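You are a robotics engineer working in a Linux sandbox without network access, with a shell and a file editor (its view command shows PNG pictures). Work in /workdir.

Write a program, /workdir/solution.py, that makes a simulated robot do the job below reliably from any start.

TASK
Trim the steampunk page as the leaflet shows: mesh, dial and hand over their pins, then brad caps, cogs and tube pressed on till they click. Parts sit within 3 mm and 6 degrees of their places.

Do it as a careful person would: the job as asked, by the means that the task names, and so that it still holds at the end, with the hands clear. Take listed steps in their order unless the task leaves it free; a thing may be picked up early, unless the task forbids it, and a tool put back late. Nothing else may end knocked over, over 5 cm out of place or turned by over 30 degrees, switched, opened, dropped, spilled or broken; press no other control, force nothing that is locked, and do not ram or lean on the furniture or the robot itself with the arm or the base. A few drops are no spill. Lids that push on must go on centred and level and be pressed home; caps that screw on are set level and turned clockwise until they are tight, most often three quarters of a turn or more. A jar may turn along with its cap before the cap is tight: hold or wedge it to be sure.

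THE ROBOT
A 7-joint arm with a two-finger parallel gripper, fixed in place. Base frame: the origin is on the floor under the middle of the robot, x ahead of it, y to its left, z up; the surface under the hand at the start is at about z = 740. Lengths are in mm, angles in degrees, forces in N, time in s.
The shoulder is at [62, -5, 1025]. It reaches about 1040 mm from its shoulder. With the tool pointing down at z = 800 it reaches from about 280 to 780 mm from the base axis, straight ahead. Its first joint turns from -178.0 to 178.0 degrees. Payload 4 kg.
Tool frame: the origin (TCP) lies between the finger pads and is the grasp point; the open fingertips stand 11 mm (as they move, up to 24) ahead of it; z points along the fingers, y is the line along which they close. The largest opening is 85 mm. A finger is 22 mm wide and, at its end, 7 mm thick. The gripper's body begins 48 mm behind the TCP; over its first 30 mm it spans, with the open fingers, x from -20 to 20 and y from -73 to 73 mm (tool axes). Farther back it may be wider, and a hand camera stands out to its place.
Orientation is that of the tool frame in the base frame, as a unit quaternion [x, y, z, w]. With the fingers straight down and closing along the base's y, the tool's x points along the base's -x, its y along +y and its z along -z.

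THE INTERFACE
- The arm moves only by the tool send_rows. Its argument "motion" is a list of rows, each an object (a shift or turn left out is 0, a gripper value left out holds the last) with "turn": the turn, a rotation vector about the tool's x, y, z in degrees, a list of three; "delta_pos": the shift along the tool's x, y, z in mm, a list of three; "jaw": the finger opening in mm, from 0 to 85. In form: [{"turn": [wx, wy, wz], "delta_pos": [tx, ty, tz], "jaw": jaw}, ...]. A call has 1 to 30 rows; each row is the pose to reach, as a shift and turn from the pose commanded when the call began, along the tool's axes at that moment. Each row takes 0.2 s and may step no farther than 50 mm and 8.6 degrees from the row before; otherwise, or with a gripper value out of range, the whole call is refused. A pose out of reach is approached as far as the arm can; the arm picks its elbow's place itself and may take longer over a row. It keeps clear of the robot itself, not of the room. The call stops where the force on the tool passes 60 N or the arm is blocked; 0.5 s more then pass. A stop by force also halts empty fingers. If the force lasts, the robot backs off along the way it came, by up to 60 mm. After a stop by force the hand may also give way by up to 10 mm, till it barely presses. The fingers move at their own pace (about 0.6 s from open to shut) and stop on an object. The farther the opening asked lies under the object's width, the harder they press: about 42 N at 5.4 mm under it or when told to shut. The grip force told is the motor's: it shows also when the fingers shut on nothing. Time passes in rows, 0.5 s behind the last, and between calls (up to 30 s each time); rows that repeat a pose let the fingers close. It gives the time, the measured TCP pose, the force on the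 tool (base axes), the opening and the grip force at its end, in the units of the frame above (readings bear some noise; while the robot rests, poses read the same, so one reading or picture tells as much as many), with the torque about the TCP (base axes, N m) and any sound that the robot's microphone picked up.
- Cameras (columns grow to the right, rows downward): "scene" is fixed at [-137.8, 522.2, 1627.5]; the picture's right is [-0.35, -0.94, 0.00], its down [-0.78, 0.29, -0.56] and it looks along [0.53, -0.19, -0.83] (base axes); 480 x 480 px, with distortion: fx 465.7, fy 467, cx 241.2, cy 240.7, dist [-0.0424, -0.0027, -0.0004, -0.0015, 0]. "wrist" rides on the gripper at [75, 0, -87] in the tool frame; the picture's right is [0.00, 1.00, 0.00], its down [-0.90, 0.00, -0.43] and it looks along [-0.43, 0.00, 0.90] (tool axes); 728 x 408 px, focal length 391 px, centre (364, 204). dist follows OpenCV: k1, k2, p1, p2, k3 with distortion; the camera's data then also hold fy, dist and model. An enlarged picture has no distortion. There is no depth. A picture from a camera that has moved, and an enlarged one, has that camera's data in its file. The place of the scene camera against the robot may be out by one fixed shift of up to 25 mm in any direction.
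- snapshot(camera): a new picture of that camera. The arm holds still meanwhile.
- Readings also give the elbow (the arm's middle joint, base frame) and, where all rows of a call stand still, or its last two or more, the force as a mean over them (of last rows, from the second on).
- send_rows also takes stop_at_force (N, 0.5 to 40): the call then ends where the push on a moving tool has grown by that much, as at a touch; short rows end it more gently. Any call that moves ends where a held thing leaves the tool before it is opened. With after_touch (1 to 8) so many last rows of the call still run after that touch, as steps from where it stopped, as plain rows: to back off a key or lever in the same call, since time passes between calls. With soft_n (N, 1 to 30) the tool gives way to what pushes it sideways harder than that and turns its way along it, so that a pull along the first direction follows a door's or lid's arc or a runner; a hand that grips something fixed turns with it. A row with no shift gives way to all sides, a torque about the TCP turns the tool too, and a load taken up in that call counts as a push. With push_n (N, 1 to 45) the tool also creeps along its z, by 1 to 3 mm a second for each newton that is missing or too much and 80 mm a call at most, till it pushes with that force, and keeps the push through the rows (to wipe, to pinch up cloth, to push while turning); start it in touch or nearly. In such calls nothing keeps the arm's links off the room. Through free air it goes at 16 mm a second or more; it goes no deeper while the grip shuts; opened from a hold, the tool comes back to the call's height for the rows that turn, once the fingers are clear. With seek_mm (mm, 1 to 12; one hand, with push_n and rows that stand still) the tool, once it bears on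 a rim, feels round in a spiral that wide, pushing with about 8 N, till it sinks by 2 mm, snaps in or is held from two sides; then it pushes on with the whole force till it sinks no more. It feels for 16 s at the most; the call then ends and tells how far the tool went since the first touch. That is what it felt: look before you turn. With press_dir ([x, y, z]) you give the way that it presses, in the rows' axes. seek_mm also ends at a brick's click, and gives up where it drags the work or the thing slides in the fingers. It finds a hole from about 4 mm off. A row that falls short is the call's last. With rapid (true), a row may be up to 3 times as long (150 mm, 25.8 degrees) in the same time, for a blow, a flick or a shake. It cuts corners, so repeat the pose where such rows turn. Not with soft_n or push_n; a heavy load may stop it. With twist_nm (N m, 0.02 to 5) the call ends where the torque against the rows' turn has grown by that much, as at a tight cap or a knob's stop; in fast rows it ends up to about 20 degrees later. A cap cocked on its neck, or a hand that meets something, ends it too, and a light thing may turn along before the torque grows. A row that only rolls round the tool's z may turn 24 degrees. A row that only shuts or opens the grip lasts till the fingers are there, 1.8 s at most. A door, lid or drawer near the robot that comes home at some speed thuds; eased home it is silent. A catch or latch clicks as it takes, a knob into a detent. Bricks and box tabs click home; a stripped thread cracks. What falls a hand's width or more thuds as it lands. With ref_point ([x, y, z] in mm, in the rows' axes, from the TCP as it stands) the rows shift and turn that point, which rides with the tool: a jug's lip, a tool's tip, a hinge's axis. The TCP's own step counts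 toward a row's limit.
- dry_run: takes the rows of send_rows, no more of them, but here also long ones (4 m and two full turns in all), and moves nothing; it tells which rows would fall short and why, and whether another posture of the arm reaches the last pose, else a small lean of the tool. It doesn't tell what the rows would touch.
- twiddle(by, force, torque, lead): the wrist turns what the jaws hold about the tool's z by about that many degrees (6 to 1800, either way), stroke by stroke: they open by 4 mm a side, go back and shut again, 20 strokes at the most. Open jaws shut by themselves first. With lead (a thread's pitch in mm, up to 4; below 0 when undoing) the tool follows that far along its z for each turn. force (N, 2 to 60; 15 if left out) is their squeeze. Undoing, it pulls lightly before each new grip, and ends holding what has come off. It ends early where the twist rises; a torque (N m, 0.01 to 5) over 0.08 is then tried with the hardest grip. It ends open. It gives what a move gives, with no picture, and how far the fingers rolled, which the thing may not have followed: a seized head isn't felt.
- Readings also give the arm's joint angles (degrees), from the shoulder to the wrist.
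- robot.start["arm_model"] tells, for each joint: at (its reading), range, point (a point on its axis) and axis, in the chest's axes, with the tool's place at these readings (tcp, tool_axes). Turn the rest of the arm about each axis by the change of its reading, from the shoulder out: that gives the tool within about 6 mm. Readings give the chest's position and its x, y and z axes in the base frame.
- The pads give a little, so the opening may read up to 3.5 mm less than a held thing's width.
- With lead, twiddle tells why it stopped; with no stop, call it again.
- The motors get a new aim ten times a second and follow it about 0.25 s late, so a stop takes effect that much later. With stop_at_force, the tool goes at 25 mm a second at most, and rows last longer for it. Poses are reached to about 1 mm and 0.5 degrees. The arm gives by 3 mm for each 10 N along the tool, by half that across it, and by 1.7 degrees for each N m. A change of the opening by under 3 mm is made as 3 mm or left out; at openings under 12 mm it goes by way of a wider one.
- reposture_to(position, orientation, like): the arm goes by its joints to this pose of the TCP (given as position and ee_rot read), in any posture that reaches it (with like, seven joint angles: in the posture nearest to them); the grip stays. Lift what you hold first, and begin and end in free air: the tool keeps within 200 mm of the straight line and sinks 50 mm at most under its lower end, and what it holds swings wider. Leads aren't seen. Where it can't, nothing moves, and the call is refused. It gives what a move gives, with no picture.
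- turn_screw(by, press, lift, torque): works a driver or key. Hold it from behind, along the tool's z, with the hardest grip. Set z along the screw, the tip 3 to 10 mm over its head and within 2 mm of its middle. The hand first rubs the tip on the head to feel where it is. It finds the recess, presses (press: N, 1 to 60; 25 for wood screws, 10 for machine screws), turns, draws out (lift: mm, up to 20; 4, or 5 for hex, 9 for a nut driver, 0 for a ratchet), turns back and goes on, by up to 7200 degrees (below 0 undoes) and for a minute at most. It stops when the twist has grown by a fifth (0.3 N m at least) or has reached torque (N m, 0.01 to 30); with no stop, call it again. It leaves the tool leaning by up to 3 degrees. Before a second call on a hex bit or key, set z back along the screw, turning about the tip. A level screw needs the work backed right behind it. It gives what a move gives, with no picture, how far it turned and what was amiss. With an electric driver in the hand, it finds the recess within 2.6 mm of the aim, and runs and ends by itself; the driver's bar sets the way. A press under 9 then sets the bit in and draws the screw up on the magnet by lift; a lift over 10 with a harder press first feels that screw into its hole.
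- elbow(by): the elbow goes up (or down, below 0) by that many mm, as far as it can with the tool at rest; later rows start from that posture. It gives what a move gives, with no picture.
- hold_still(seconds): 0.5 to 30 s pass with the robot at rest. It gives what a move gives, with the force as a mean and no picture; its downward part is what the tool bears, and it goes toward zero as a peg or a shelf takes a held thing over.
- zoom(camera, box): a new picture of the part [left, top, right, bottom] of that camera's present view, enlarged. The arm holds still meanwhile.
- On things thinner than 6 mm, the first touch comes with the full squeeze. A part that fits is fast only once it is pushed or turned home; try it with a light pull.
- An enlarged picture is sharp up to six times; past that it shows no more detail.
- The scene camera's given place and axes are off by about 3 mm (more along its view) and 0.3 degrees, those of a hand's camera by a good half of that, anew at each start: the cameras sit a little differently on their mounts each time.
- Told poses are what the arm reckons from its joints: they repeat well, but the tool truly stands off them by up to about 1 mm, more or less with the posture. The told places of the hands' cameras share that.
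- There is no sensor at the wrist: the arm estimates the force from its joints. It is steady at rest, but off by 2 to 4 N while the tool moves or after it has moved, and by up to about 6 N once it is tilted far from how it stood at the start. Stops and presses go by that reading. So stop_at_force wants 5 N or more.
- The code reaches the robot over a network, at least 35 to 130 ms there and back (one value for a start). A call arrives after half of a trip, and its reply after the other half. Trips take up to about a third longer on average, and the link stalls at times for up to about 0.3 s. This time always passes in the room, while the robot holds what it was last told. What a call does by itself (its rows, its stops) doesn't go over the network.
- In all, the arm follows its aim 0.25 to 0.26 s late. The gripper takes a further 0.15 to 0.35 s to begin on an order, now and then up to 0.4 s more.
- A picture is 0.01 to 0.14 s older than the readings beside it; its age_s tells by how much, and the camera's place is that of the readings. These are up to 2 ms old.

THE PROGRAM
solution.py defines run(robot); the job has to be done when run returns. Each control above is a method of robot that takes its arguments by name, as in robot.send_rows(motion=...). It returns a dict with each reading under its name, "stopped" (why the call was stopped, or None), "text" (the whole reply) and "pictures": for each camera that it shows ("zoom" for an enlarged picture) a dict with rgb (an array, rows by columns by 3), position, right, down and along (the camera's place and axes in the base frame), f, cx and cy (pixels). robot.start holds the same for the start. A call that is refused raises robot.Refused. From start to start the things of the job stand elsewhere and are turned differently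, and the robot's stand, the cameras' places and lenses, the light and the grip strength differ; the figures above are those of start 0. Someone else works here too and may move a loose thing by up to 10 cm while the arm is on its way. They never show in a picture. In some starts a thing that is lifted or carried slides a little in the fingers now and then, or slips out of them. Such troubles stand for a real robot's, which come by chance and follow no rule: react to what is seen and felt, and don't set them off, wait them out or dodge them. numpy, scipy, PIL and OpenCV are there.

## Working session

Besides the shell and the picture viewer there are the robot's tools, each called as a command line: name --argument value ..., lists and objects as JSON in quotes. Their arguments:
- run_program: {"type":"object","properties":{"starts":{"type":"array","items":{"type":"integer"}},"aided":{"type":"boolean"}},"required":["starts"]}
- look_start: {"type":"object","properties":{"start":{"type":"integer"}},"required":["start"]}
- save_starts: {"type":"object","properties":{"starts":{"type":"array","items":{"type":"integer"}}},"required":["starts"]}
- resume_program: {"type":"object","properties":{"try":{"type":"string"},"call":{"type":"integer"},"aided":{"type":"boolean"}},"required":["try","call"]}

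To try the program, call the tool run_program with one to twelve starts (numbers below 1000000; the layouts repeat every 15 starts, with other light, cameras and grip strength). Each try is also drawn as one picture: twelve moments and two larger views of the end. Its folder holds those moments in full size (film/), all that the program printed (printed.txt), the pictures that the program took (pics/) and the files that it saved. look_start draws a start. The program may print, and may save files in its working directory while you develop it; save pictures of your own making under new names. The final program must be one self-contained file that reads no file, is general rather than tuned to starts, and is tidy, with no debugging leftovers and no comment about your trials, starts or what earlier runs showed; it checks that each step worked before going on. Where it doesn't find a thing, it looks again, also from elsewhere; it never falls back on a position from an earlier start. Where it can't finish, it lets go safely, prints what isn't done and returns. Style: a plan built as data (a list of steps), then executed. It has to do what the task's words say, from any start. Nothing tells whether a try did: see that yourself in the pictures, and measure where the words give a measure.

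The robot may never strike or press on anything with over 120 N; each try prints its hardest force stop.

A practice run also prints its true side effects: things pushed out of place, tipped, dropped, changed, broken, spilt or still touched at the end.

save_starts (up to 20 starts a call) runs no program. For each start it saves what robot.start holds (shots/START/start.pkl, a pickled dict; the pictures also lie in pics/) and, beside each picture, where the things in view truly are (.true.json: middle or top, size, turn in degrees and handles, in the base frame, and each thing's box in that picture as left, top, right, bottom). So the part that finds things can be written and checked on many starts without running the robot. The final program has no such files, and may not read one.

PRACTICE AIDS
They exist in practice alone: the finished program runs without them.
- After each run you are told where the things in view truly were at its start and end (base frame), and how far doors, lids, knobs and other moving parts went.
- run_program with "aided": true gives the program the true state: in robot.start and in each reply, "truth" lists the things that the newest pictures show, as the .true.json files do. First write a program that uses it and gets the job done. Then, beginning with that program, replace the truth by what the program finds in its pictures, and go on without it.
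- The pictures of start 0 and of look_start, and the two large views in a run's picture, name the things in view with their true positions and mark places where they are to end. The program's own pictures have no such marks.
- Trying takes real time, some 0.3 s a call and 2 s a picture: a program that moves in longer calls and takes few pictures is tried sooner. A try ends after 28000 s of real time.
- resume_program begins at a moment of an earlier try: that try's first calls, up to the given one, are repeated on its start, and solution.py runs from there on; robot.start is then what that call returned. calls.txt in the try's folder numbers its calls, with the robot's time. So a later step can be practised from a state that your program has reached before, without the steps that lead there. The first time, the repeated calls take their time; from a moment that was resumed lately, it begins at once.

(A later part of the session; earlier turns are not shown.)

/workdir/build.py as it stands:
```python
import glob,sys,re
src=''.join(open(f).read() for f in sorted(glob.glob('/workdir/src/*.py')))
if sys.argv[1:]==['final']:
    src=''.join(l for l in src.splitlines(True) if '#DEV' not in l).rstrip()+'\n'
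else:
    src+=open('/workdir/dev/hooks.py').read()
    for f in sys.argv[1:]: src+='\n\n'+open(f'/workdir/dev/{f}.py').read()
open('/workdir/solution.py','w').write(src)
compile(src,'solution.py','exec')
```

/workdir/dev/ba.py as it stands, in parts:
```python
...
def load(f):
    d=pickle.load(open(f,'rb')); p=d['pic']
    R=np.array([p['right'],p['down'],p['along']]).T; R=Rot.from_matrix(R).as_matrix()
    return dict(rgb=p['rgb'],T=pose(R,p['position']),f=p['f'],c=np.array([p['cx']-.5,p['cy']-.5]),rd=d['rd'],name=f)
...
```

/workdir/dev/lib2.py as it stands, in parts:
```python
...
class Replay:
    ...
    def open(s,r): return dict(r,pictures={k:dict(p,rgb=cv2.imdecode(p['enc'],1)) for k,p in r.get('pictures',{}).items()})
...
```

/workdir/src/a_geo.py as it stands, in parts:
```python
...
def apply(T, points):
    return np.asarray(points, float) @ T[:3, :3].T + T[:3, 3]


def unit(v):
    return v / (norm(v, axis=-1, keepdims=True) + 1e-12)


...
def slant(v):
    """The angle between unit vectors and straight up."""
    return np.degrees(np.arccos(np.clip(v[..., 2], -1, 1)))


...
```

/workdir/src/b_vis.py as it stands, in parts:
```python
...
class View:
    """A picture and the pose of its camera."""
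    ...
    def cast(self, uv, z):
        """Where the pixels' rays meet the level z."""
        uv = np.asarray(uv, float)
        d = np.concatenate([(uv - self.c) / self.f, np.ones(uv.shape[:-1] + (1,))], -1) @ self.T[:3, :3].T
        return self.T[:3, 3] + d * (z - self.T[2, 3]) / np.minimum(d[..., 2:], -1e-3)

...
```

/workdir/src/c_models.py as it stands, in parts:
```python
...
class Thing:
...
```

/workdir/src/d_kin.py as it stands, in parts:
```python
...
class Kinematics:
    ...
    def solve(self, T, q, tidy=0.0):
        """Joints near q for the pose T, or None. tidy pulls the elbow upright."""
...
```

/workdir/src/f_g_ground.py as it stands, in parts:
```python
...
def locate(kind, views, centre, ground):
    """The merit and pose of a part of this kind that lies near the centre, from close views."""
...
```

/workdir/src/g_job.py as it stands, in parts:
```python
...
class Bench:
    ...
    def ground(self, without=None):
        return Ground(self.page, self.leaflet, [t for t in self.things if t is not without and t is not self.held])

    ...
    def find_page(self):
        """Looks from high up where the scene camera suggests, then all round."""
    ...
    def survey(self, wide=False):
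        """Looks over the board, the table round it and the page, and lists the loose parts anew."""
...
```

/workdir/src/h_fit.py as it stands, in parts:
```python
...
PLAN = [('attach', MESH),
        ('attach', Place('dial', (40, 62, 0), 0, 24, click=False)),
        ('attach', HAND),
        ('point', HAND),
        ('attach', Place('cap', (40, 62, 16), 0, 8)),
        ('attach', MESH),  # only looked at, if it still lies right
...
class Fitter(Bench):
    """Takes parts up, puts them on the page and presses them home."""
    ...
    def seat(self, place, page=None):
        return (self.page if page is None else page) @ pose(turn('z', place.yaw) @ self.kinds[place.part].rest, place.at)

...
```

run_program --starts '[140,141,142,143,144,145,146,147,148,155]'

```text
start 140: the program ran to its end; ended at 812 s after 475 calls; force stops 0; side effects: none; picture: runs/053_start140/film.png
truly, at the start (base frame, mm): stiffened mesh patch middle [308.0, 647.0, 758.0], turned -45.0 degrees; pocket watch dial middle [607.0, 392.0, 753.0], turned 102.0 degrees; red watch hand middle [612.0, 468.0, 745.0], turned -40.0 degrees; silver brad cap middle [530.0, 210.0, 755.0], turned 95.0 degrees; silver brad cap middle [491.0, 195.0, 755.0], turned 126.0 degrees; silver brad cap middle [433.0, 311.0, 755.0], turned -141.0 degrees; large page cog middle [176.0, 665.0, 756.0], turned -110.0 degrees; middle page cog middle [133.0, 510.0, 753.0], turned 15.0 degrees; small page cog middle [57.0, 613.0, 752.0], turned -172.0 degrees; teal glitter tube middle [282.0, 812.0, 747.0], turned 148.0 degrees; mesh-printed board page middle [378.0, 484.0, 763.0], turned -45.0 degrees; page project board middle [378.0, 484.0, 748.0], turned -45.0 degrees
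truly, at the end (base frame, mm): stiffened mesh patch middle [369.0, 544.0, 754.0], turned -45.0 degrees; pocket watch dial middle [456.0, 505.0, 757.0], turned -45.0 degrees; red watch hand middle [459.0, 498.0, 765.0], turned -14.0 degrees; silver brad cap middle [451.0, 500.0, 775.0], turned 170.0 degrees; silver brad cap middle [394.0, 570.0, 761.0], turned -177.0 degrees; silver brad cap middle [343.0, 519.0, 761.0], turned -143.0 degrees; large page cog middle [365.0, 400.0, 762.0], turned 135.0 degrees; middle page cog middle [365.0, 447.0, 762.0], turned -45.0 degrees; small page cog middle [399.0, 441.0, 762.0], turned 35.0 degrees; teal glitter tube middle [284.0, 455.0, 764.0], turned 135.0 degrees; mesh-printed board page middle [379.0, 485.0, 763.0], turned -45.0 degrees; page project board middle [378.0, 484.0, 748.0], turned -45.0 degrees; page leaflet middle [639.0, 683.0, 873.0], turned -28.0 degrees
The page is trimmed.

start 141: the program ran to its end; ended at 710 s after 416 calls; force stops 0; side effects: none; picture: runs/053_start141/film.png
truly, at the start (base frame, mm): stiffened mesh patch middle [272.0, 682.0, 758.0], turned -45.0 degrees; pocket watch dial middle [519.0, 479.0, 753.0], turned -148.0 degrees; red watch hand middle [610.0, 440.0, 753.0], turned 49.0 degrees; silver brad cap middle [475.0, 218.0, 755.0], turned 174.0 degrees; silver brad cap middle [405.0, 415.0, 755.0], turned 93.0 degrees; silver brad cap middle [438.0, 325.0, 755.0], turned -148.0 degrees; large page cog middle [166.0, 556.0, 756.0], turned -171.0 degrees; middle page cog middle [103.0, 687.0, 756.0], turned -108.0 degrees; small page cog middle [124.0, 755.0, 752.0], turned 138.0 degrees; teal glitter tube middle [202.0, 789.0, 756.0],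 turned -132.0 degrees; mesh-printed board page middle [343.0, 520.0, 763.0], turned -45.0 degrees; page project board middle [343.0, 520.0, 748.0], turned -45.0 degrees
truly, at the end (base frame, mm): stiffened mesh patch middle [333.0, 580.0, 754.0], turned -45.0 degrees; pocket watch dial middle [421.0, 541.0, 757.0], turned -45.0 degrees; red watch hand middle [423.0, 533.0, 765.0], turned -15.0 degrees; silver brad cap middle [358.0, 605.0, 761.0], turned 119.0 degrees; silver brad cap middle [307.0, 555.0, 761.0], turned -51.0 degrees; silver brad cap middle [415.0, 535.0, 775.0], turned -164.0 degrees; large page cog middle [329.0, 435.0, 762.0], turned 135.0 degrees; middle page cog middle [329.0, 483.0, 762.0], turned -45.0 degrees; small page cog middle [363.0, 477.0, 762.0], turned 156.0 degrees; teal glitter tube middle [248.0, 490.0, 764.0], turned -45.0 degrees; mesh-printed board page middle [343.0, 520.0, 763.0], turned -45.0 degrees; page project board middle [343.0, 520.0, 748.0], turned -45.0 degrees; page leaflet middle [588.0, 694.0, 873.0], turned -37.0 degrees
The page is trimmed.

start 142: the program ran to its end; ended at 859 s after 502 calls; force stops 0; side effects: none; picture: runs/053_start142/film.png
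truly, at the start (base frame, mm): stiffened mesh patch middle [237.0, 576.0, 758.0], turned -45.0 degrees; pocket watch dial middle [612.0, 268.0, 751.0], turned -128.0 degrees; red watch hand middle [570.0, 355.0, 753.0], turned 101.0 degrees; silver brad cap middle [387.0, 164.0, 755.0], turned -107.0 degrees; silver brad cap middle [403.0, 212.0, 755.0], turned 11.0 degrees; silver brad cap middle [354.0, 273.0, 755.0], turned 137.0 degrees; large page cog middle [60.0, 448.0, 755.0], turned 162.0 degrees; middle page cog middle [31.0, 563.0, 756.0], turned 9.0 degrees; small page cog middle [143.0, 601.0, 756.0], turned -9.0 degrees; teal glitter tube middle [138.0, 705.0, 747.0], turned -126.0 degrees; mesh-printed board page middle [308.0, 414.0, 763.0], turned -45.0 degrees; page project board middle [308.0, 414.0, 748.0], turned -45.0 degrees
truly, at the end (base frame, mm): stiffened mesh patch middle [298.0, 475.0, 754.0], turned -45.0 degrees; pocket watch dial middle [385.0, 435.0, 757.0], turned -45.0 degrees; red watch hand middle [388.0, 427.0, 765.0], turned -14.0 degrees; silver brad cap middle [272.0, 449.0, 761.0], turned 160.0 degrees; silver brad cap middle [380.0, 430.0, 775.0], turned -96.0 degrees; silver brad cap middle [323.0, 500.0, 761.0], turned 89.0 degrees; large page cog middle [293.0, 329.0, 762.0], turned 135.0 degrees; middle page cog middle [293.0, 377.0, 762.0], turned -45.0 degrees; small page cog middle [328.0, 371.0, 762.0], turned 115.0 degrees; teal glitter tube middle [213.0, 384.0, 764.0], turned 135.0 degrees; mesh-printed board page middle [308.0, 414.0, 763.0], turned -45.0 degrees; page project board middle [308.0, 414.0, 748.0], turned -45.0 degrees; page leaflet middle [497.0, 673.0, 873.0], turned -51.0 degrees
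The page is trimmed.

start 143: the program ran to its end; ended at 783 s after 425 calls; force stops 0; side effects: none; picture: runs/053_start143/film.png
truly, at the start (base frame, mm): stiffened mesh patch middle [308.0, 576.0, 758.0], turned -45.0 degrees; pocket watch dial middle [543.0, 345.0, 753.0], turned -45.0 degrees; red watch hand middle [632.0, 315.0, 753.0], turned 104.0 degrees; silver brad cap middle [426.0, 246.0, 755.0], turned -68.0 degrees; silver brad cap middle [535.0, 116.0, 746.0], turned 142.0 degrees; silver brad cap middle [345.0, 225.0, 746.0], turned -162.0 degrees; large page cog middle [109.0, 455.0, 753.0], turned 156.0 degrees; middle page cog middle [191.0, 436.0, 756.0], turned -160.0 degrees; small page cog middle [158.0, 648.0, 752.0], turned -143.0 degrees; teal glitter tube middle [274.0, 731.0, 754.0], turned -126.0 degrees; mesh-printed board page middle [378.0, 414.0, 763.0], turned -45.0 degrees
truly, at the end (base frame, mm): stiffened mesh patch middle [368.0, 474.0, 754.0], turned -45.0 degrees; pocket watch dial middle [456.0, 434.0, 757.0], turned -45.0 degrees; red watch hand middle [460.0, 427.0, 765.0], turned -13.0 degrees; silver brad cap middle [451.0, 429.0, 775.0], turned -144.0 degrees; silver brad cap middle [394.0, 499.0, 761.0], turned 135.0 degrees; silver brad cap middle [343.0, 448.0, 761.0], turned 114.0 degrees; large page cog middle [365.0, 329.0, 762.0], turned 75.0 degrees; middle page cog middle [365.0, 376.0, 762.0], turned -45.0 degrees; small page cog middle [399.0, 370.0, 762.0], turned -165.0 degrees; teal glitter tube middle [284.0, 384.0, 764.0], turned -45.0 degrees; mesh-printed board page middle [379.0, 414.0, 763.0], turned -45.0 degrees; page project board middle [378.0, 414.0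, 748.0], turned -45.0 degrees; page leaflet middle [643.0, 583.0, 873.0], turned -50.0 degrees
The page is trimmed.

start 144: the program ran to its end; ended at 831 s after 485 calls; force stops 0; side effects: none; picture: runs/053_start144/film.png
truly, at the start (base frame, mm): stiffened mesh patch middle [237.0, 647.0, 758.0], turned -45.0 degrees; pocket watch dial middle [526.0, 441.0, 753.0], turned 152.0 degrees; red watch hand middle [489.0, 376.0, 753.0], turned -43.0 degrees; silver brad cap middle [187.0, 373.0, 746.0], turned 23.0 degrees; silver brad cap middle [480.0, 299.0, 755.0], turned 127.0 degrees; silver brad cap middle [433.0, 319.0, 755.0], turned 180.0 degrees; large page cog middle [37.0, 576.0, 756.0], turned -136.0 degrees; middle page cog middle [11.0, 653.0, 747.0], turned 143.0 degrees; small page cog middle [114.0, 465.0, 754.0], turned 72.0 degrees; teal glitter tube middle [235.0, 829.0, 747.0], turned 177.0 degrees; mesh-printed board page middle [308.0, 484.0, 763.0], turned -45.0 degrees; page project board middle [308.0, 484.0, 748.0], turned -45.0 degrees
truly, at the end (base frame, mm): stiffened mesh patch middle [297.0, 545.0, 754.0], turned 135.0 degrees; pocket watch dial middle [385.0, 506.0, 757.0], turned -45.0 degrees; red watch hand middle [389.0, 499.0, 765.0], turned -5.0 degrees; silver brad cap middle [271.0, 519.0, 761.0], turned -29.0 degrees; silver brad cap middle [380.0, 500.0, 775.0], turned -75.0 degrees; silver brad cap middle [322.0, 570.0, 761.0], turned -124.0 degrees; large page cog middle [293.0, 400.0, 762.0], turned -165.0 degrees; middle page cog middle [293.0, 447.0, 762.0], turned -45.0 degrees; small page cog middle [114.0, 465.0, 753.0], turned 70.0 degrees; teal glitter tube middle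 [235.0, 829.0, 747.0], turned 177.0 degrees; mesh-printed board page middle [308.0, 485.0, 763.0], turned -45.0 degrees; page project board middle [308.0, 484.0, 748.0], turned -45.0 degrees; page leaflet middle [433.0, 798.0, 873.0], turned -46.0 degrees
Stopped: small cog: there is no way to take it
Not done: hand, small cog, tube

start 145: the program ran to its end; ended at 734 s after 426 calls; force stops 0; side effects: none; picture: runs/053_start145/film.png
truly, at the start (base frame, mm): stiffened mesh patch middle [525.0, 340.0, 758.0], turned -90.0 degrees; pocket watch dial middle [609.0, -12.0, 752.0], turned -14.0 degrees; red watch hand middle [575.0, -110.0, 753.0], turned -114.0 degrees; silver brad cap middle [334.0, -57.0, 755.0], turned -107.0 degrees; silver brad cap middle [435.0, 30.0, 755.0], turned -115.0 degrees; silver brad cap middle [395.0, 29.0, 755.0], turned -4.0 degrees; large page cog middle [431.0, 460.0, 756.0], turned 2.0 degrees; middle page cog middle [359.0, 477.0, 756.0], turned -54.0 degrees; small page cog middle [362.0, 389.0, 756.0], turned -179.0 degrees; teal glitter tube middle [561.0, 462.0, 756.0], turned -19.0 degrees; mesh-printed board page middle [460.0, 175.0, 763.0], turned -90.0 degrees; page project board middle [460.0, 175.0, 748.0], turned -90.0 degrees; page leaflet middle [804.0, 188.0, 873.0], turned -84.0 degrees
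truly, at the end (base frame, mm): stiffened mesh patch middle [495.0, 226.0, 754.0], turned -90.0 degrees; pocket watch dial middle [529.0, 136.0, 757.0], turned -90.0 degrees; red watch hand middle [526.0, 128.0, 765.0], turned -60.0 degrees; silver brad cap middle [459.0, 225.0, 761.0], turned -35.0 degrees; silver brad cap middle [522.0, 135.0, 775.0], turned 46.0 degrees; silver brad cap middle [531.0, 225.0, 761.0], turned -160.0 degrees; large page cog middle [390.0, 126.0, 762.0], turned -30.0 degrees; middle page cog middle [424.0, 159.0, 762.0], turned -90.0 degrees; small page cog middle [444.0, 131.0, 762.0], turned -10.0 degrees; teal glitter tube middle [372.0, 222.0, 764.0], turned 89.0 degrees; mesh-printed board page middle [460.0, 175.0, 763.0], turned -90.0 degrees; page project board middle [460.0, 175.0, 748.0], turned -90.0 degrees; page leaflet middle [804.0, 188.0, 873.0], turned -84.0 degrees
The page is trimmed.

start 146: the program ran to its end; ended at 807 s after 461 calls; force stops 0; side effects: none; picture: runs/053_start146/film.png
truly, at the start (base frame, mm): stiffened mesh patch middle [525.0, 240.0, 758.0], turned -90.0 degrees; pocket watch dial middle [573.0, -217.0, 753.0], turned 157.0 degrees; red watch hand middle [619.0, 90.0, 745.0], turned -67.0 degrees; silver brad cap middle [477.0, -41.0, 755.0], turned 100.0 degrees; silver brad cap middle [284.0, -50.0, 747.0], turned 75.0 degrees; silver brad cap middle [300.0, 32.0, 746.0], turned 57.0 degrees; large page cog middle [434.0, 398.0, 753.0], turned -9.0 degrees; middle page cog middle [368.0, 357.0, 756.0], turned 87.0 degrees; small page cog middle [303.0, 343.0, 752.0], turned 104.0 degrees; teal glitter tube middle [603.0, 359.0, 756.0], turned 53.0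 degrees; mesh-printed board page middle [460.0, 75.0, 763.0], turned -90.0 degrees; page project board middle [460.0, 75.0, 748.0], turned -90.0 degrees; page leaflet middle [787.0, 75.0, 873.0], turned -80.0 degrees
truly, at the end (base frame, mm): stiffened mesh patch middle [495.0, 125.0, 754.0], turned -90.0 degrees; pocket watch dial middle [530.0, 35.0, 757.0], turned -89.0 degrees; red watch hand middle [527.0, 27.0, 765.0], turned -59.0 degrees; silver brad cap middle [522.0, 35.0, 775.0], turned -43.0 degrees; silver brad cap middle [459.0, 125.0, 761.0], turned -77.0 degrees; silver brad cap middle [531.0, 125.0, 761.0], turned 137.0 degrees; large page cog middle [390.0, 25.0, 762.0], turned -150.0 degrees; middle page cog middle [424.0, 59.0, 762.0], turned -90.0 degrees; small page cog middle [444.0, 30.0, 762.0], turned 150.0 degrees; teal glitter tube middle [372.0, 121.0, 764.0], turned -90.0 degrees; mesh-printed board page middle [460.0, 75.0, 763.0], turned -90.0 degrees; page project board middle [460.0, 75.0, 748.0], turned -90.0 degrees; page leaflet middle [787.0, 75.0, 873.0], turned -80.0 degrees
The page is trimmed.

start 147: the program ran to its end; ended at 776 s after 445 calls; force stops 0; side effects: none; picture: runs/053_start147/film.png
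truly, at the start (base frame, mm): stiffened mesh patch middle [272.0, 541.0, 758.0], turned -45.0 degrees; pocket watch dial middle [644.0, 283.0, 753.0], turned 113.0 degrees; red watch hand middle [435.0, 508.0, 749.0], turned 24.0 degrees; silver brad cap middle [384.0, 237.0, 755.0], turned -25.0 degrees; silver brad cap middle [344.0, 201.0, 755.0], turned 133.0 degrees; silver brad cap middle [446.0, 100.0, 755.0], turned -31.0 degrees; large page cog middle [111.0, 378.0, 752.0], turned -46.0 degrees; middle page cog middle [146.0, 563.0, 756.0], turned 122.0 degrees; small page cog middle [91.0, 459.0, 756.0], turned 34.0 degrees; teal glitter tube middle [179.0, 676.0, 752.0], turned -27.0 degrees; mesh-printed board page middle [343.0, 378.0, 763.0], turned -45.0 degrees; page project board middle [343.0, 378.0, 748.0], turned -45.0 degrees; page leaflet middle [641.0, 545.0, 873.0], turned -44.0 degrees
truly, at the end (base frame, mm): stiffened mesh patch middle [332.0, 439.0, 754.0], turned -45.0 degrees; pocket watch dial middle [420.0, 400.0, 757.0], turned -44.0 degrees; red watch hand middle [423.0, 392.0, 765.0], turned -17.0 degrees; silver brad cap middle [358.0, 464.0, 761.0], turned -77.0 degrees; silver brad cap middle [415.0, 394.0, 775.0], turned -161.0 degrees; silver brad cap middle [307.0, 413.0, 761.0], turned -162.0 degrees; large page cog middle [329.0, 294.0, 762.0], turned -105.0 degrees; middle page cog middle [329.0, 341.0, 762.0], turned -43.0 degrees; small page cog middle [363.0, 335.0, 762.0], turned -126.0 degrees; teal glitter tube middle [248.0, 349.0, 764.0], turned 135.0 degrees; mesh-printed board page middle [343.0, 379.0, 763.0], turned -45.0 degrees; page project board middle [343.0, 378.0, 748.0], turned -45.0 degrees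; page leaflet middle [641.0, 545.0, 873.0], turned -44.0 degrees
The page is trimmed.

start 148: the program ran to its end; ended at 808 s after 486 calls; force stops 0; side effects: none; picture: runs/053_start148/film.png
truly, at the start (base frame, mm): stiffened mesh patch middle [237.0, 718.0, 758.0], turned -45.0 degrees; pocket watch dial middle [509.0, 454.0, 753.0], turned 36.0 degrees; red watch hand middle [604.0, 473.0, 744.0], turned -57.0 degrees; silver brad cap middle [402.0, 296.0, 755.0], turned -166.0 degrees; silver brad cap middle [407.0, 465.0, 755.0], turned -155.0 degrees; silver brad cap middle [192.0, 438.0, 746.0], turned 146.0 degrees; large page cog middle [90.0, 557.0, 754.0], turned 62.0 degrees; middle page cog middle [134.0, 663.0, 756.0], turned 81.0 degrees; small page cog middle [149.0, 598.0, 756.0], turned -67.0 degrees; teal glitter tube middle [107.0, 824.0, 747.0], turned 62.0 degrees; mesh-printed board page middle [308.0, 555.0, 763.0], turned -45.0 degrees; page project board middle [308.0, 555.0, 748.0], turned -45.0 degrees
truly, at the end (base frame, mm): stiffened mesh patch middle [297.0, 615.0, 754.0], turned -45.0 degrees; pocket watch dial middle [385.0, 575.0, 757.0], turned -46.0 degrees; red watch hand middle [388.0, 567.0, 765.0], turned -17.0 degrees; silver brad cap middle [323.0, 640.0, 761.0], turned 115.0 degrees; silver brad cap middle [380.0, 570.0, 775.0], turned -89.0 degrees; silver brad cap middle [272.0, 590.0, 761.0], turned 49.0 degrees; large page cog middle [293.0, 470.0, 762.0], turned 15.0 degrees; middle page cog middle [293.0, 518.0, 762.0], turned -46.0 degrees; small page cog middle [327.0, 511.0, 762.0], turned 155.0 degrees; teal glitter tube middle [213.0, 525.0, 764.0], turned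 -45.0 degrees; mesh-printed board page middle [307.0, 555.0, 763.0], turned -45.0 degrees; page project board middle [308.0, 555.0, 748.0], turned -45.0 degrees; page leaflet middle [592.0, 733.0, 873.0], turned -38.0 degrees
The page is trimmed.

start 155: the program ran to its end; ended at 782 s after 453 calls; force stops 0; side effects: none; picture: runs/053_start155/film.png
truly, at the start (base frame, mm): stiffened mesh patch middle [308.0, 647.0, 758.0], turned -45.0 degrees; pocket watch dial middle [607.0, 392.0, 753.0], turned 102.0 degrees; red watch hand middle [612.0, 468.0, 745.0], turned -40.0 degrees; silver brad cap middle [530.0, 210.0, 755.0], turned 95.0 degrees; silver brad cap middle [491.0, 195.0, 755.0], turned 126.0 degrees; silver brad cap middle [433.0, 311.0, 755.0], turned -141.0 degrees; large page cog middle [176.0, 665.0, 756.0], turned -110.0 degrees; middle page cog middle [133.0, 510.0, 753.0], turned 15.0 degrees; small page cog middle [57.0, 613.0, 752.0], turned -172.0 degrees; teal glitter tube middle [282.0, 812.0, 747.0], turned 148.0 degrees; mesh-printed board page middle [378.0, 484.0, 763.0], turned -45.0 degrees; page project board middle [378.0, 484.0, 748.0], turned -45.0 degrees
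truly, at the end (base frame, mm): stiffened mesh patch middle [367.0, 545.0, 754.0], turned -45.0 degrees; pocket watch dial middle [456.0, 505.0, 757.0], turned -45.0 degrees; red watch hand middle [459.0, 498.0, 765.0], turned -15.0 degrees; silver brad cap middle [450.0, 500.0, 775.0], turned 52.0 degrees; silver brad cap middle [342.0, 519.0, 761.0], turned 58.0 degrees; silver brad cap middle [393.0, 570.0, 761.0], turned -115.0 degrees; large page cog middle [364.0, 400.0, 762.0], turned 133.0 degrees; middle page cog middle [364.0, 447.0, 762.0], turned -45.0 degrees; small page cog middle [398.0, 441.0, 762.0], turned -124.0 degrees; teal glitter tube middle [284.0, 455.0, 764.0], turned 136.0 degrees; mesh-printed board page middle [378.0, 485.0, 763.0], turned -45.0 degrees; page project board middle [378.0, 484.0, 748.0], turned -45.0 degrees; page leaflet middle [639.0, 683.0, 873.0], turned -28.0 degrees
The page is trimmed.
```

```bash
cd /workdir && ls runs/053_start144 && ls runs/053_start144/pics | wc -l && tail -130 runs/053_start144/calls.txt | cut -c1-170
```

```text
calls.txt
film
film.png
pics
printed.txt
solution.py
328
356 646.9 s zoom
357 650.9 s send_rows
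358 650.9 s zoom
359 652.7 s send_rows
360 652.8 s zoom
361 654.8 s send_rows
362 654.8 s zoom
363 657.1 s send_rows
364 658.6 s reposture_to
365 658.7 s zoom
366 660.5 s send_rows
367 660.6 s zoom
368 667.5 s send_rows
369 668.2 s send_rows
370 670.7 s elbow
371 670.7 s zoom
372 678.5 s send_rows
373 678.5 s zoom
374 680.1 s send_rows
375 680.4 s zoom
376 683.8 s send_rows
377 683.9 s zoom
378 685.6 s send_rows
379 685.6 s zoom
380 688.9 s send_rows
381 689.0 s zoom
382 691.0 s send_rows
383 691.0 s zoom
384 692.8 s send_rows
385 692.9 s zoom
386 694.9 s send_rows
387 695.0 s zoom
388 697.4 s send_rows
389 697.5 s zoom
390 701.1 s send_rows
391 701.2 s zoom
392 709.5 s send_rows
393 709.5 s zoom
394 711.2 s send_rows
395 711.2 s zoom
396 714.7 s send_rows
397 714.8 s zoom
398 716.3 s send_rows
399 716.4 s zoom
400 721.5 s send_rows
401 721.6 s zoom
402 723.3 s send_rows
403 723.4 s zoom
404 726.9 s send_rows
405 726.9 s zoom
406 728.5 s send_rows
407 728.5 s zoom
408 734.2 s send_rows
409 734.4 s zoom
410 736.0 s send_rows
411 736.0 s zoom
412 739.7 s send_rows
413 739.7 s zoom
414 741.3 s send_rows
415 741.4 s zoom
416 746.5 s send_rows
417 746.5 s zoom
418 748.3 s send_rows
419 748.4 s zoom
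420 751.8 s send_rows
421 751.8 s zoom
422 753.4 s send_rows
423 753.5 s zoom
424 758.3 s send_rows
425 758.4 s zoom
426 760.1 s send_rows
427 760.2 s zoom
428 763.6 s send_rows
429 763.6 s zoom
430 765.2 s send_rows
431 765.3 s zoom
432 770.1 s send_rows
433 770.1 s zoom
434 771.8 s send_rows
435 771.9 s zoom
436 775.3 s send_rows
437 775.3 s zoom
438 776.9 s send_rows
439 777.0 s zoom
440 782.0 s send_rows
441 782.1 s zoom
442 783.7 s send_rows
443 783.7 s zoom
444 787.3 s send_rows
445 787.5 s zoom
446 789.2 s send_rows
447 789.3 s zoom
448 794.6 s send_rows
449 794.7 s zoom
450 796.3 s send_rows
451 796.3 s zoom
452 798.5 s send_rows
453 798.6 s zoom
454 800.3 s send_rows
455 800.4 s zoom
456 802.2 s send_rows
457 802.2 s zoom
458 803.8 s send_rows
459 803.9 s zoom
460 806.9 s send_rows
461 807.0 s zoom
462 808.5 s send_rows
463 808.6 s zoom
464 810.4 s send_rows
465 810.4 s zoom
466 812.0 s send_rows
467 812.1 s zoom
468 813.7 s send_rows
469 813.7 s zoom
470 815.3 s send_rows
471 815.4 s zoom
472 816.9 s send_rows
473 817.0 s zoom
474 818.7 s send_rows
475 818.8 s zoom
476 820.4 s send_rows
477 820.4 s zoom
478 822.0 s send_rows
479 822.1 s zoom
480 824.0 s send_rows
481 824.0 s zoom
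482 825.6 s send_rows
483 825.7 s zoom
484 830.8 s send_rows
485 830.8 s zoom
```

View /workdir/runs/053_start144/film.png

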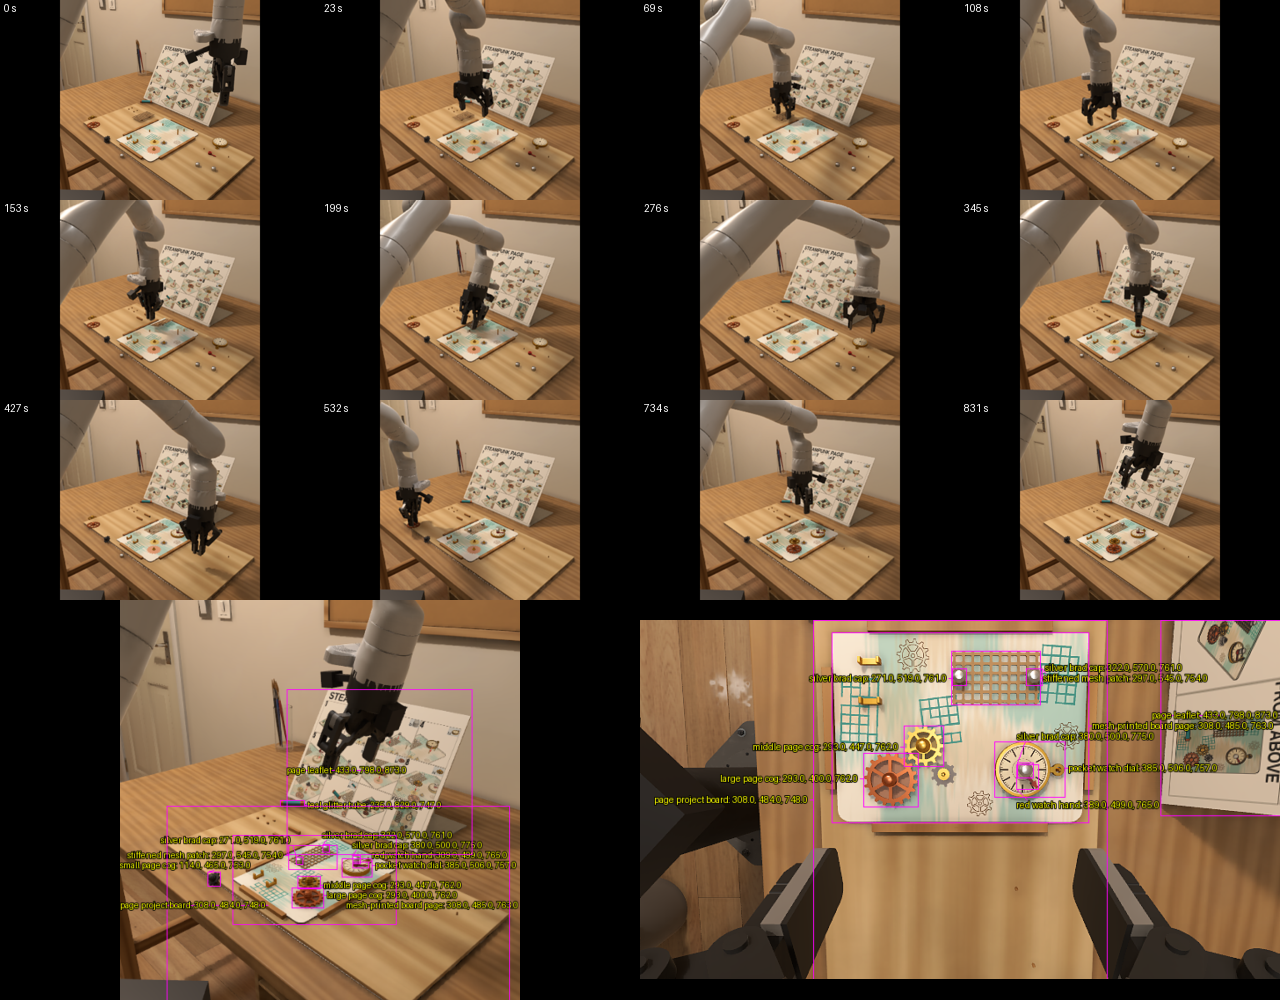

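```bash
cd /workdir && ls runs/053_start144/pics | tail -130 | head -8; cat > /tmp/m.py <<'E'
import cv2,glob,numpy as np,json,re
fs=sorted(glob.glob('/workdir/runs/053_start144/pics/*.png'),key=lambda f:int(re.findall(r'(\d+)_',f.split('/')[-1])[0]))
fs=fs[-72:-36]
ims=[]
for f in fs:
    im=cv2.resize(cv2.imread(f),(320,180)); cv2.putText(im,f.split('/')[-1],(4,16),0,0.5,(255,255,0),1); ims.append(im)
cv2.imwrite('/tmp/m144.png',np.vstack([np.hstack(ims[i:i+6]) for i in range(0,36,6)]))
E
python /tmp/m.py
```

```text
396_zoom.json
396_zoom.png
398_zoom.json
398_zoom.png
400_zoom.json
400_zoom.png
402_zoom.json
402_zoom.png
```

View /tmp/m144.png

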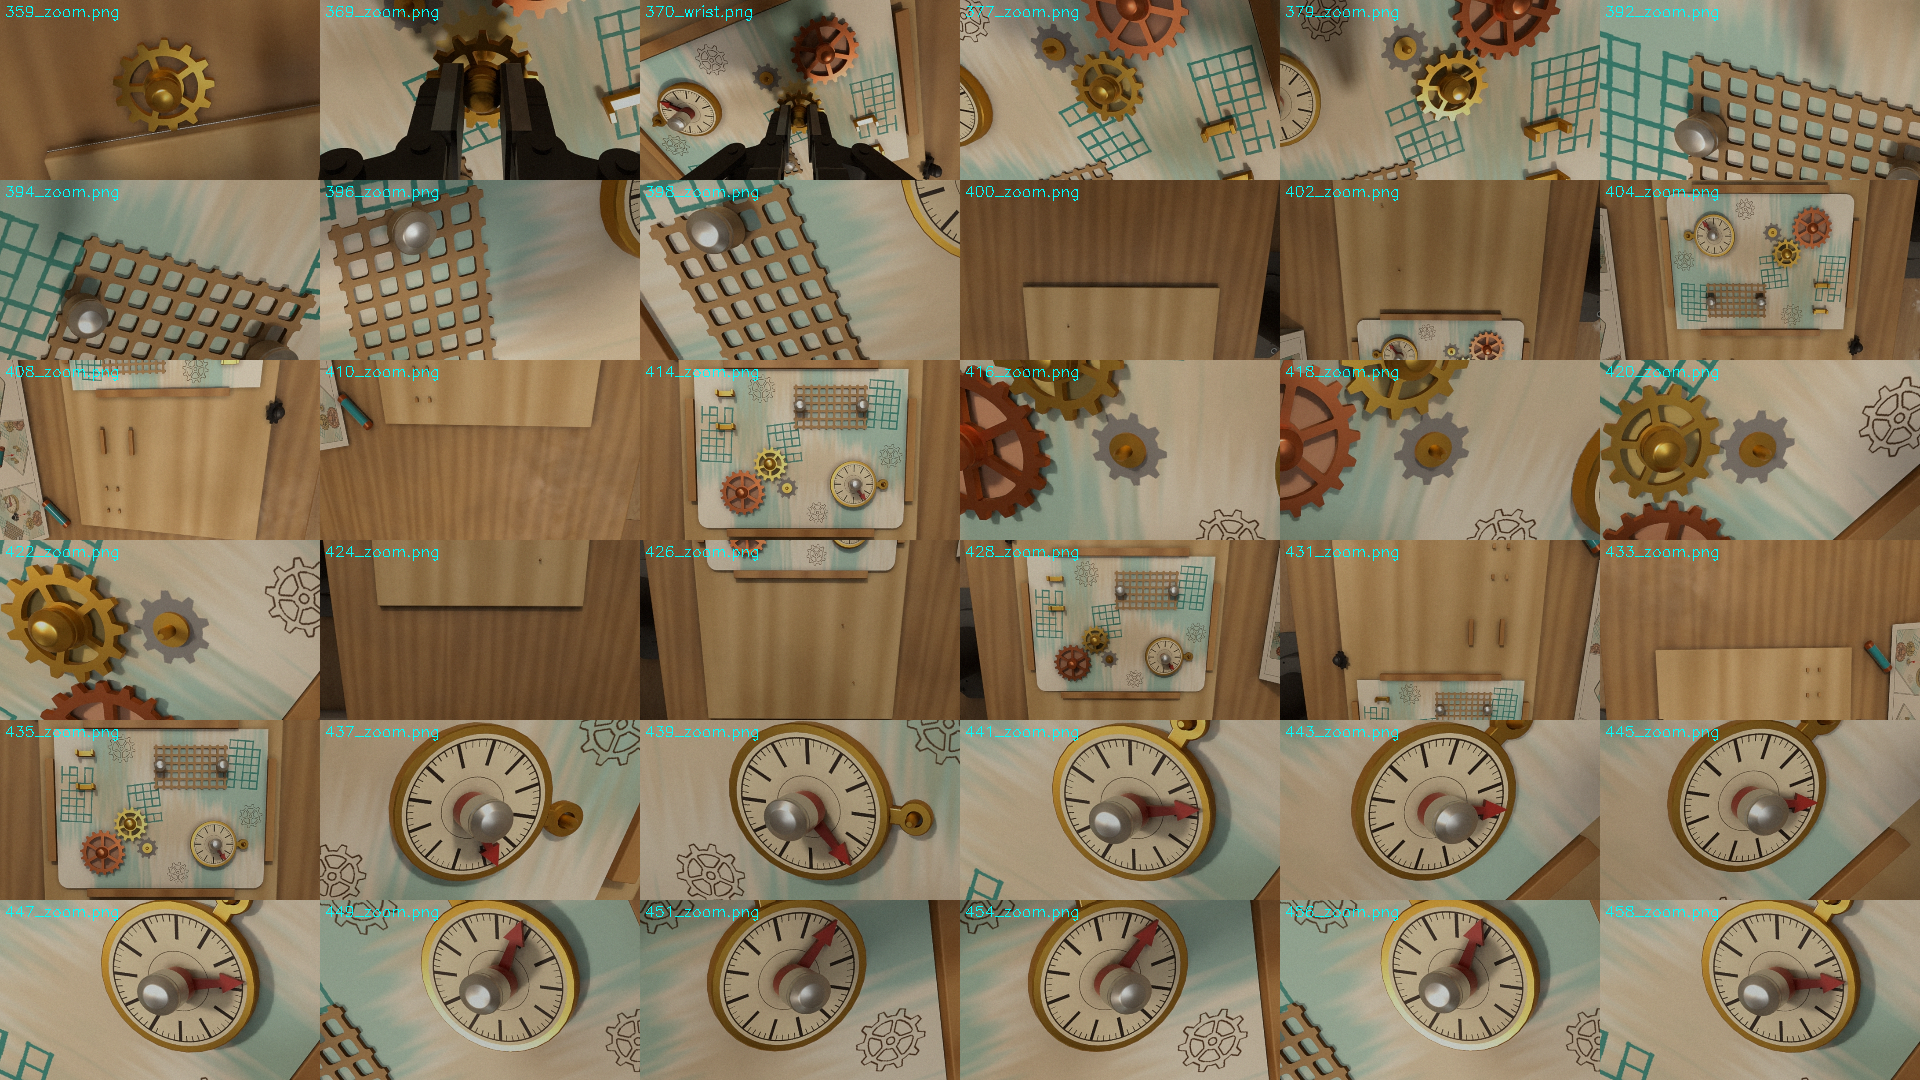

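```bash
cd /workdir && python build.py main && grep -h "small cog" runs/0[345]*/log.txt | grep "seen\|hunch" | awk '{print $1, $4}' | sort | uniq -c | awk '{printf "%s:%s(%s) ", $2,$3,$1}'
```

```text
hunch:-0.13(1) hunch:0.16(1) hunch:0.17(2) hunch:0.18(2) hunch:0.19(1) hunch:0.23(2) hunch:0.24(1) hunch:0.25(2) hunch:0.27(4) hunch:0.28(1) hunch:0.29(1) hunch:0.30(3) seen:0.30(2) seen:0.31(1) seen:0.32(1) seen:0.33(7) seen:0.34(24) seen:0.35(32) seen:0.36(30) seen:0.37(10) seen:0.38(8) seen:0.39(6) seen:0.40(5) seen:0.41(4) seen:0.42(6) seen:0.43(5) seen:0.44(7) seen:0.45(3) seen:0.46(8) seen:0.47(5) seen:0.48(8) seen:0.49(10) seen:0.50(7) seen:0.51(7) seen:0.52(1) seen:0.53(4) seen:0.54(4) seen:0.55(3) seen:0.56(7) seen:0.57(2) seen:0.58(7) seen:0.59(8) seen:0.60(6) seen:0.61(2) seen:0.62(1) seen:0.63(1) 
```

run_program --starts '[144]' --aided true

```text
start 144: the program ran to its end; ended at 959 s after 569 calls; force stops 0; side effects: none; picture: runs/054_start144/film.png
truly, at the start (base frame, mm): stiffened mesh patch middle [237.0, 647.0, 758.0], turned -45.0 degrees; pocket watch dial middle [526.0, 441.0, 753.0], turned 152.0 degrees; red watch hand middle [489.0, 376.0, 753.0], turned -43.0 degrees; silver brad cap middle [187.0, 373.0, 746.0], turned 23.0 degrees; silver brad cap middle [480.0, 299.0, 755.0], turned 127.0 degrees; silver brad cap middle [433.0, 319.0, 755.0], turned 180.0 degrees; large page cog middle [37.0, 576.0, 756.0], turned -136.0 degrees; middle page cog middle [11.0, 653.0, 747.0], turned 143.0 degrees; small page cog middle [114.0, 465.0, 754.0], turned 72.0 degrees; teal glitter tube middle [235.0, 829.0, 747.0], turned 177.0 degrees; mesh-printed board page middle [308.0, 484.0, 763.0], turned -45.0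 degrees; page project board middle [308.0, 484.0, 748.0], turned -45.0 degrees
truly, at the end (base frame, mm): stiffened mesh patch middle [298.0, 545.0, 754.0], turned -45.0 degrees; pocket watch dial middle [385.0, 505.0, 757.0], turned -44.0 degrees; red watch hand middle [388.0, 498.0, 765.0], turned -15.0 degrees; silver brad cap middle [322.0, 570.0, 761.0], turned -86.0 degrees; silver brad cap middle [380.0, 500.0, 775.0], turned 7.0 degrees; silver brad cap middle [272.0, 520.0, 761.0], turned 124.0 degrees; large page cog middle [293.0, 400.0, 762.0], turned -165.0 degrees; middle page cog middle [293.0, 448.0, 762.0], turned -47.0 degrees; small page cog middle [327.0, 442.0, 762.0], turned -125.0 degrees; teal glitter tube middle [213.0, 455.0, 764.0], turned 135.0 degrees; mesh-printed board page middle [308.0, 485.0, 763.0], turned -45.0 degrees; page project board middle [308.0, 484.0, 748.0], turned -45.0 degrees; page leaflet middle [433.0, 798.0, 873.0], turned -46.0 degrees
```

```bash
cd /workdir && grep "==\|TROUBLE\|small cog\|Stopped\|Not done\|trimmed\|shove \|hunch" runs/054_start144/log.txt | cut -c1-130
```

```text
== attach mesh 32.9 4
 hunch small cog 0.15 [-123. -147. 3.]
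== attach dial 100.2 17
TROUBLE it slipped out of the fingers
 hunch small cog 0.15 [-125. -148. 3.]
TROUBLE it slipped out of the fingers
 hunch small cog 0.25 [-124. -148. 3.]
== attach hand 238.0 43
== point hand 278.4 49
== attach cap 281.8 50
== attach mesh 356.2 52
== attach cap 362.6 53
== attach cap 428.7 55
 hunch small cog 0.15 [-125. -149. 3.]
== attach large cog 501.4 60
== attach middle cog 569.3 63
TROUBLE it slipped out of the fingers
 hunch small cog 0.22 [-124. -148. 3.]
== attach small cog 683.2 76
 close small cog 0.45 [-124.4 -150.2 0.7] tilt 35
 close small cog 0.57 [-123.9 -150.1 0.5] tilt 39
TROUBLE it does not sit right
 close small cog 0.68 [ 44.6 -16.1 10.4] tilt 0
== attach tube 802.7 82
 shove 22.94 0 30.0 [[-335.2, 195.1, -6.2], [-312.7, 182.1, -6.1]] 0.0
== point hand 897.5 89
== final 921.4 90
The page is trimmed.
```

```bash
cd /workdir && grep calibrated runs/054_start144/log.txt; cat runs/053_start144/pics/437_zoom.json | head -c 700; echo; cat > dev/w3.py <<'E'
exec(open('/workdir/dev/lib2.py').read())
import builtins
def print(*a,**k): pass
r=Replay('054_start144'); f=Fitter(r); f.find_page(); f.survey()
def view(i):
    d=json.load(open(f'/workdir/runs/053_start144/pics/{i}_zoom.json')); d=d.get('camera',d)
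    return View(dict(d,rgb=cv2.imread(f'/workdir/runs/053_start144/pics/{i}_zoom.png')[:,:,::-1]),f.arm.mount,f.arm.wood)
f.things=[Thing(f.kinds[p.part],f.seat(p),True) for p in dict.fromkeys(p for _,p in PLAN) if p.part not in('small cog','tube')]
k=f.kinds['small cog']
for a,b in ((392,394),(396,398),(416,418),(420,422),(437,439),(441,443),(445,447),(449,451)):
    vs=[view(a),view(b)]
    A=[np.eye(3)-np.outer(d,d) for v in vs for d in [unit(v.cast(v.size/2,753)-v.T[:3,3])]]
    c=np.linalg.solve(sum(A),sum(M@v.T[:3,3] for M,v in zip(A,vs)))
    s,T=locate(k,vs,c,f.ground()); m=apply(T,k.shape.middle)
    builtins.print(a,'aim',apply(inv(f.page),c).round(),'%.2f'%s,apply(inv(f.page),m).round(1),'tilt %.0f'%slant(T[:3,2]),min((round(norm(t.middle-m),1),t.kind.name) for t in f.things))
E
OMP_NUM_THREADS=1 timeout 500 python dev/w3.py
```

```text
calibrated [ 0.52 0.61 -2.35 0.07 0.04 -0.14] [308.2 484.71 753.19] [ 0.16 0.05 -44.99] 0.47 [2089, 2267, 1827, 1924, 2150]
{"position": [304.3, 468.0, 929.3], "right": [0.6038, 0.7972, 0.0037], "down": [0.7204, -0.5476, 0.4257], "along": [0.3414, -0.2544, -0.9048], "f": 1125.6, "cx": -117.1, "cy": 427.9, "age_s": 0.02}
392 aim [-29.  53.   7.] 0.18 [-17.6  54.3   9.4] tilt 0 (np.float64(36.5), 'cap')
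396 aim [-30.  52.   7.] 0.24 [-23.6  58.8  16. ] tilt 56 (np.float64(30.0), 'cap')
416 aim [ 43. -17.   7.] 0.24 [ 44.7 -15.8   7. ] tilt 0 (np.float64(34.9), 'middle cog')
420 aim [ 42. -17.   7.] 0.23 [ 45.3 -15.8   7. ] tilt 0 (np.float64(35.5), 'middle cog')
437 aim [39. 62. 15.] 0.29 [39.8 62.4 17. ] tilt 0 (np.float64(5.0), 'cap')
441 aim [38. 62. 15.] 0.27 [38.4 61.5 29.2] tilt 0 (np.float64(7.4), 'cap')
445 aim [39. 62. 21.] 0.36 [39.7 62.  21.6] tilt 1 (np.float64(0.5), 'cap')
449 aim [38. 63. 21.] 0.43 [39.4 62.1 21.2] tilt 0 (np.float64(1.1), 'cap')
```

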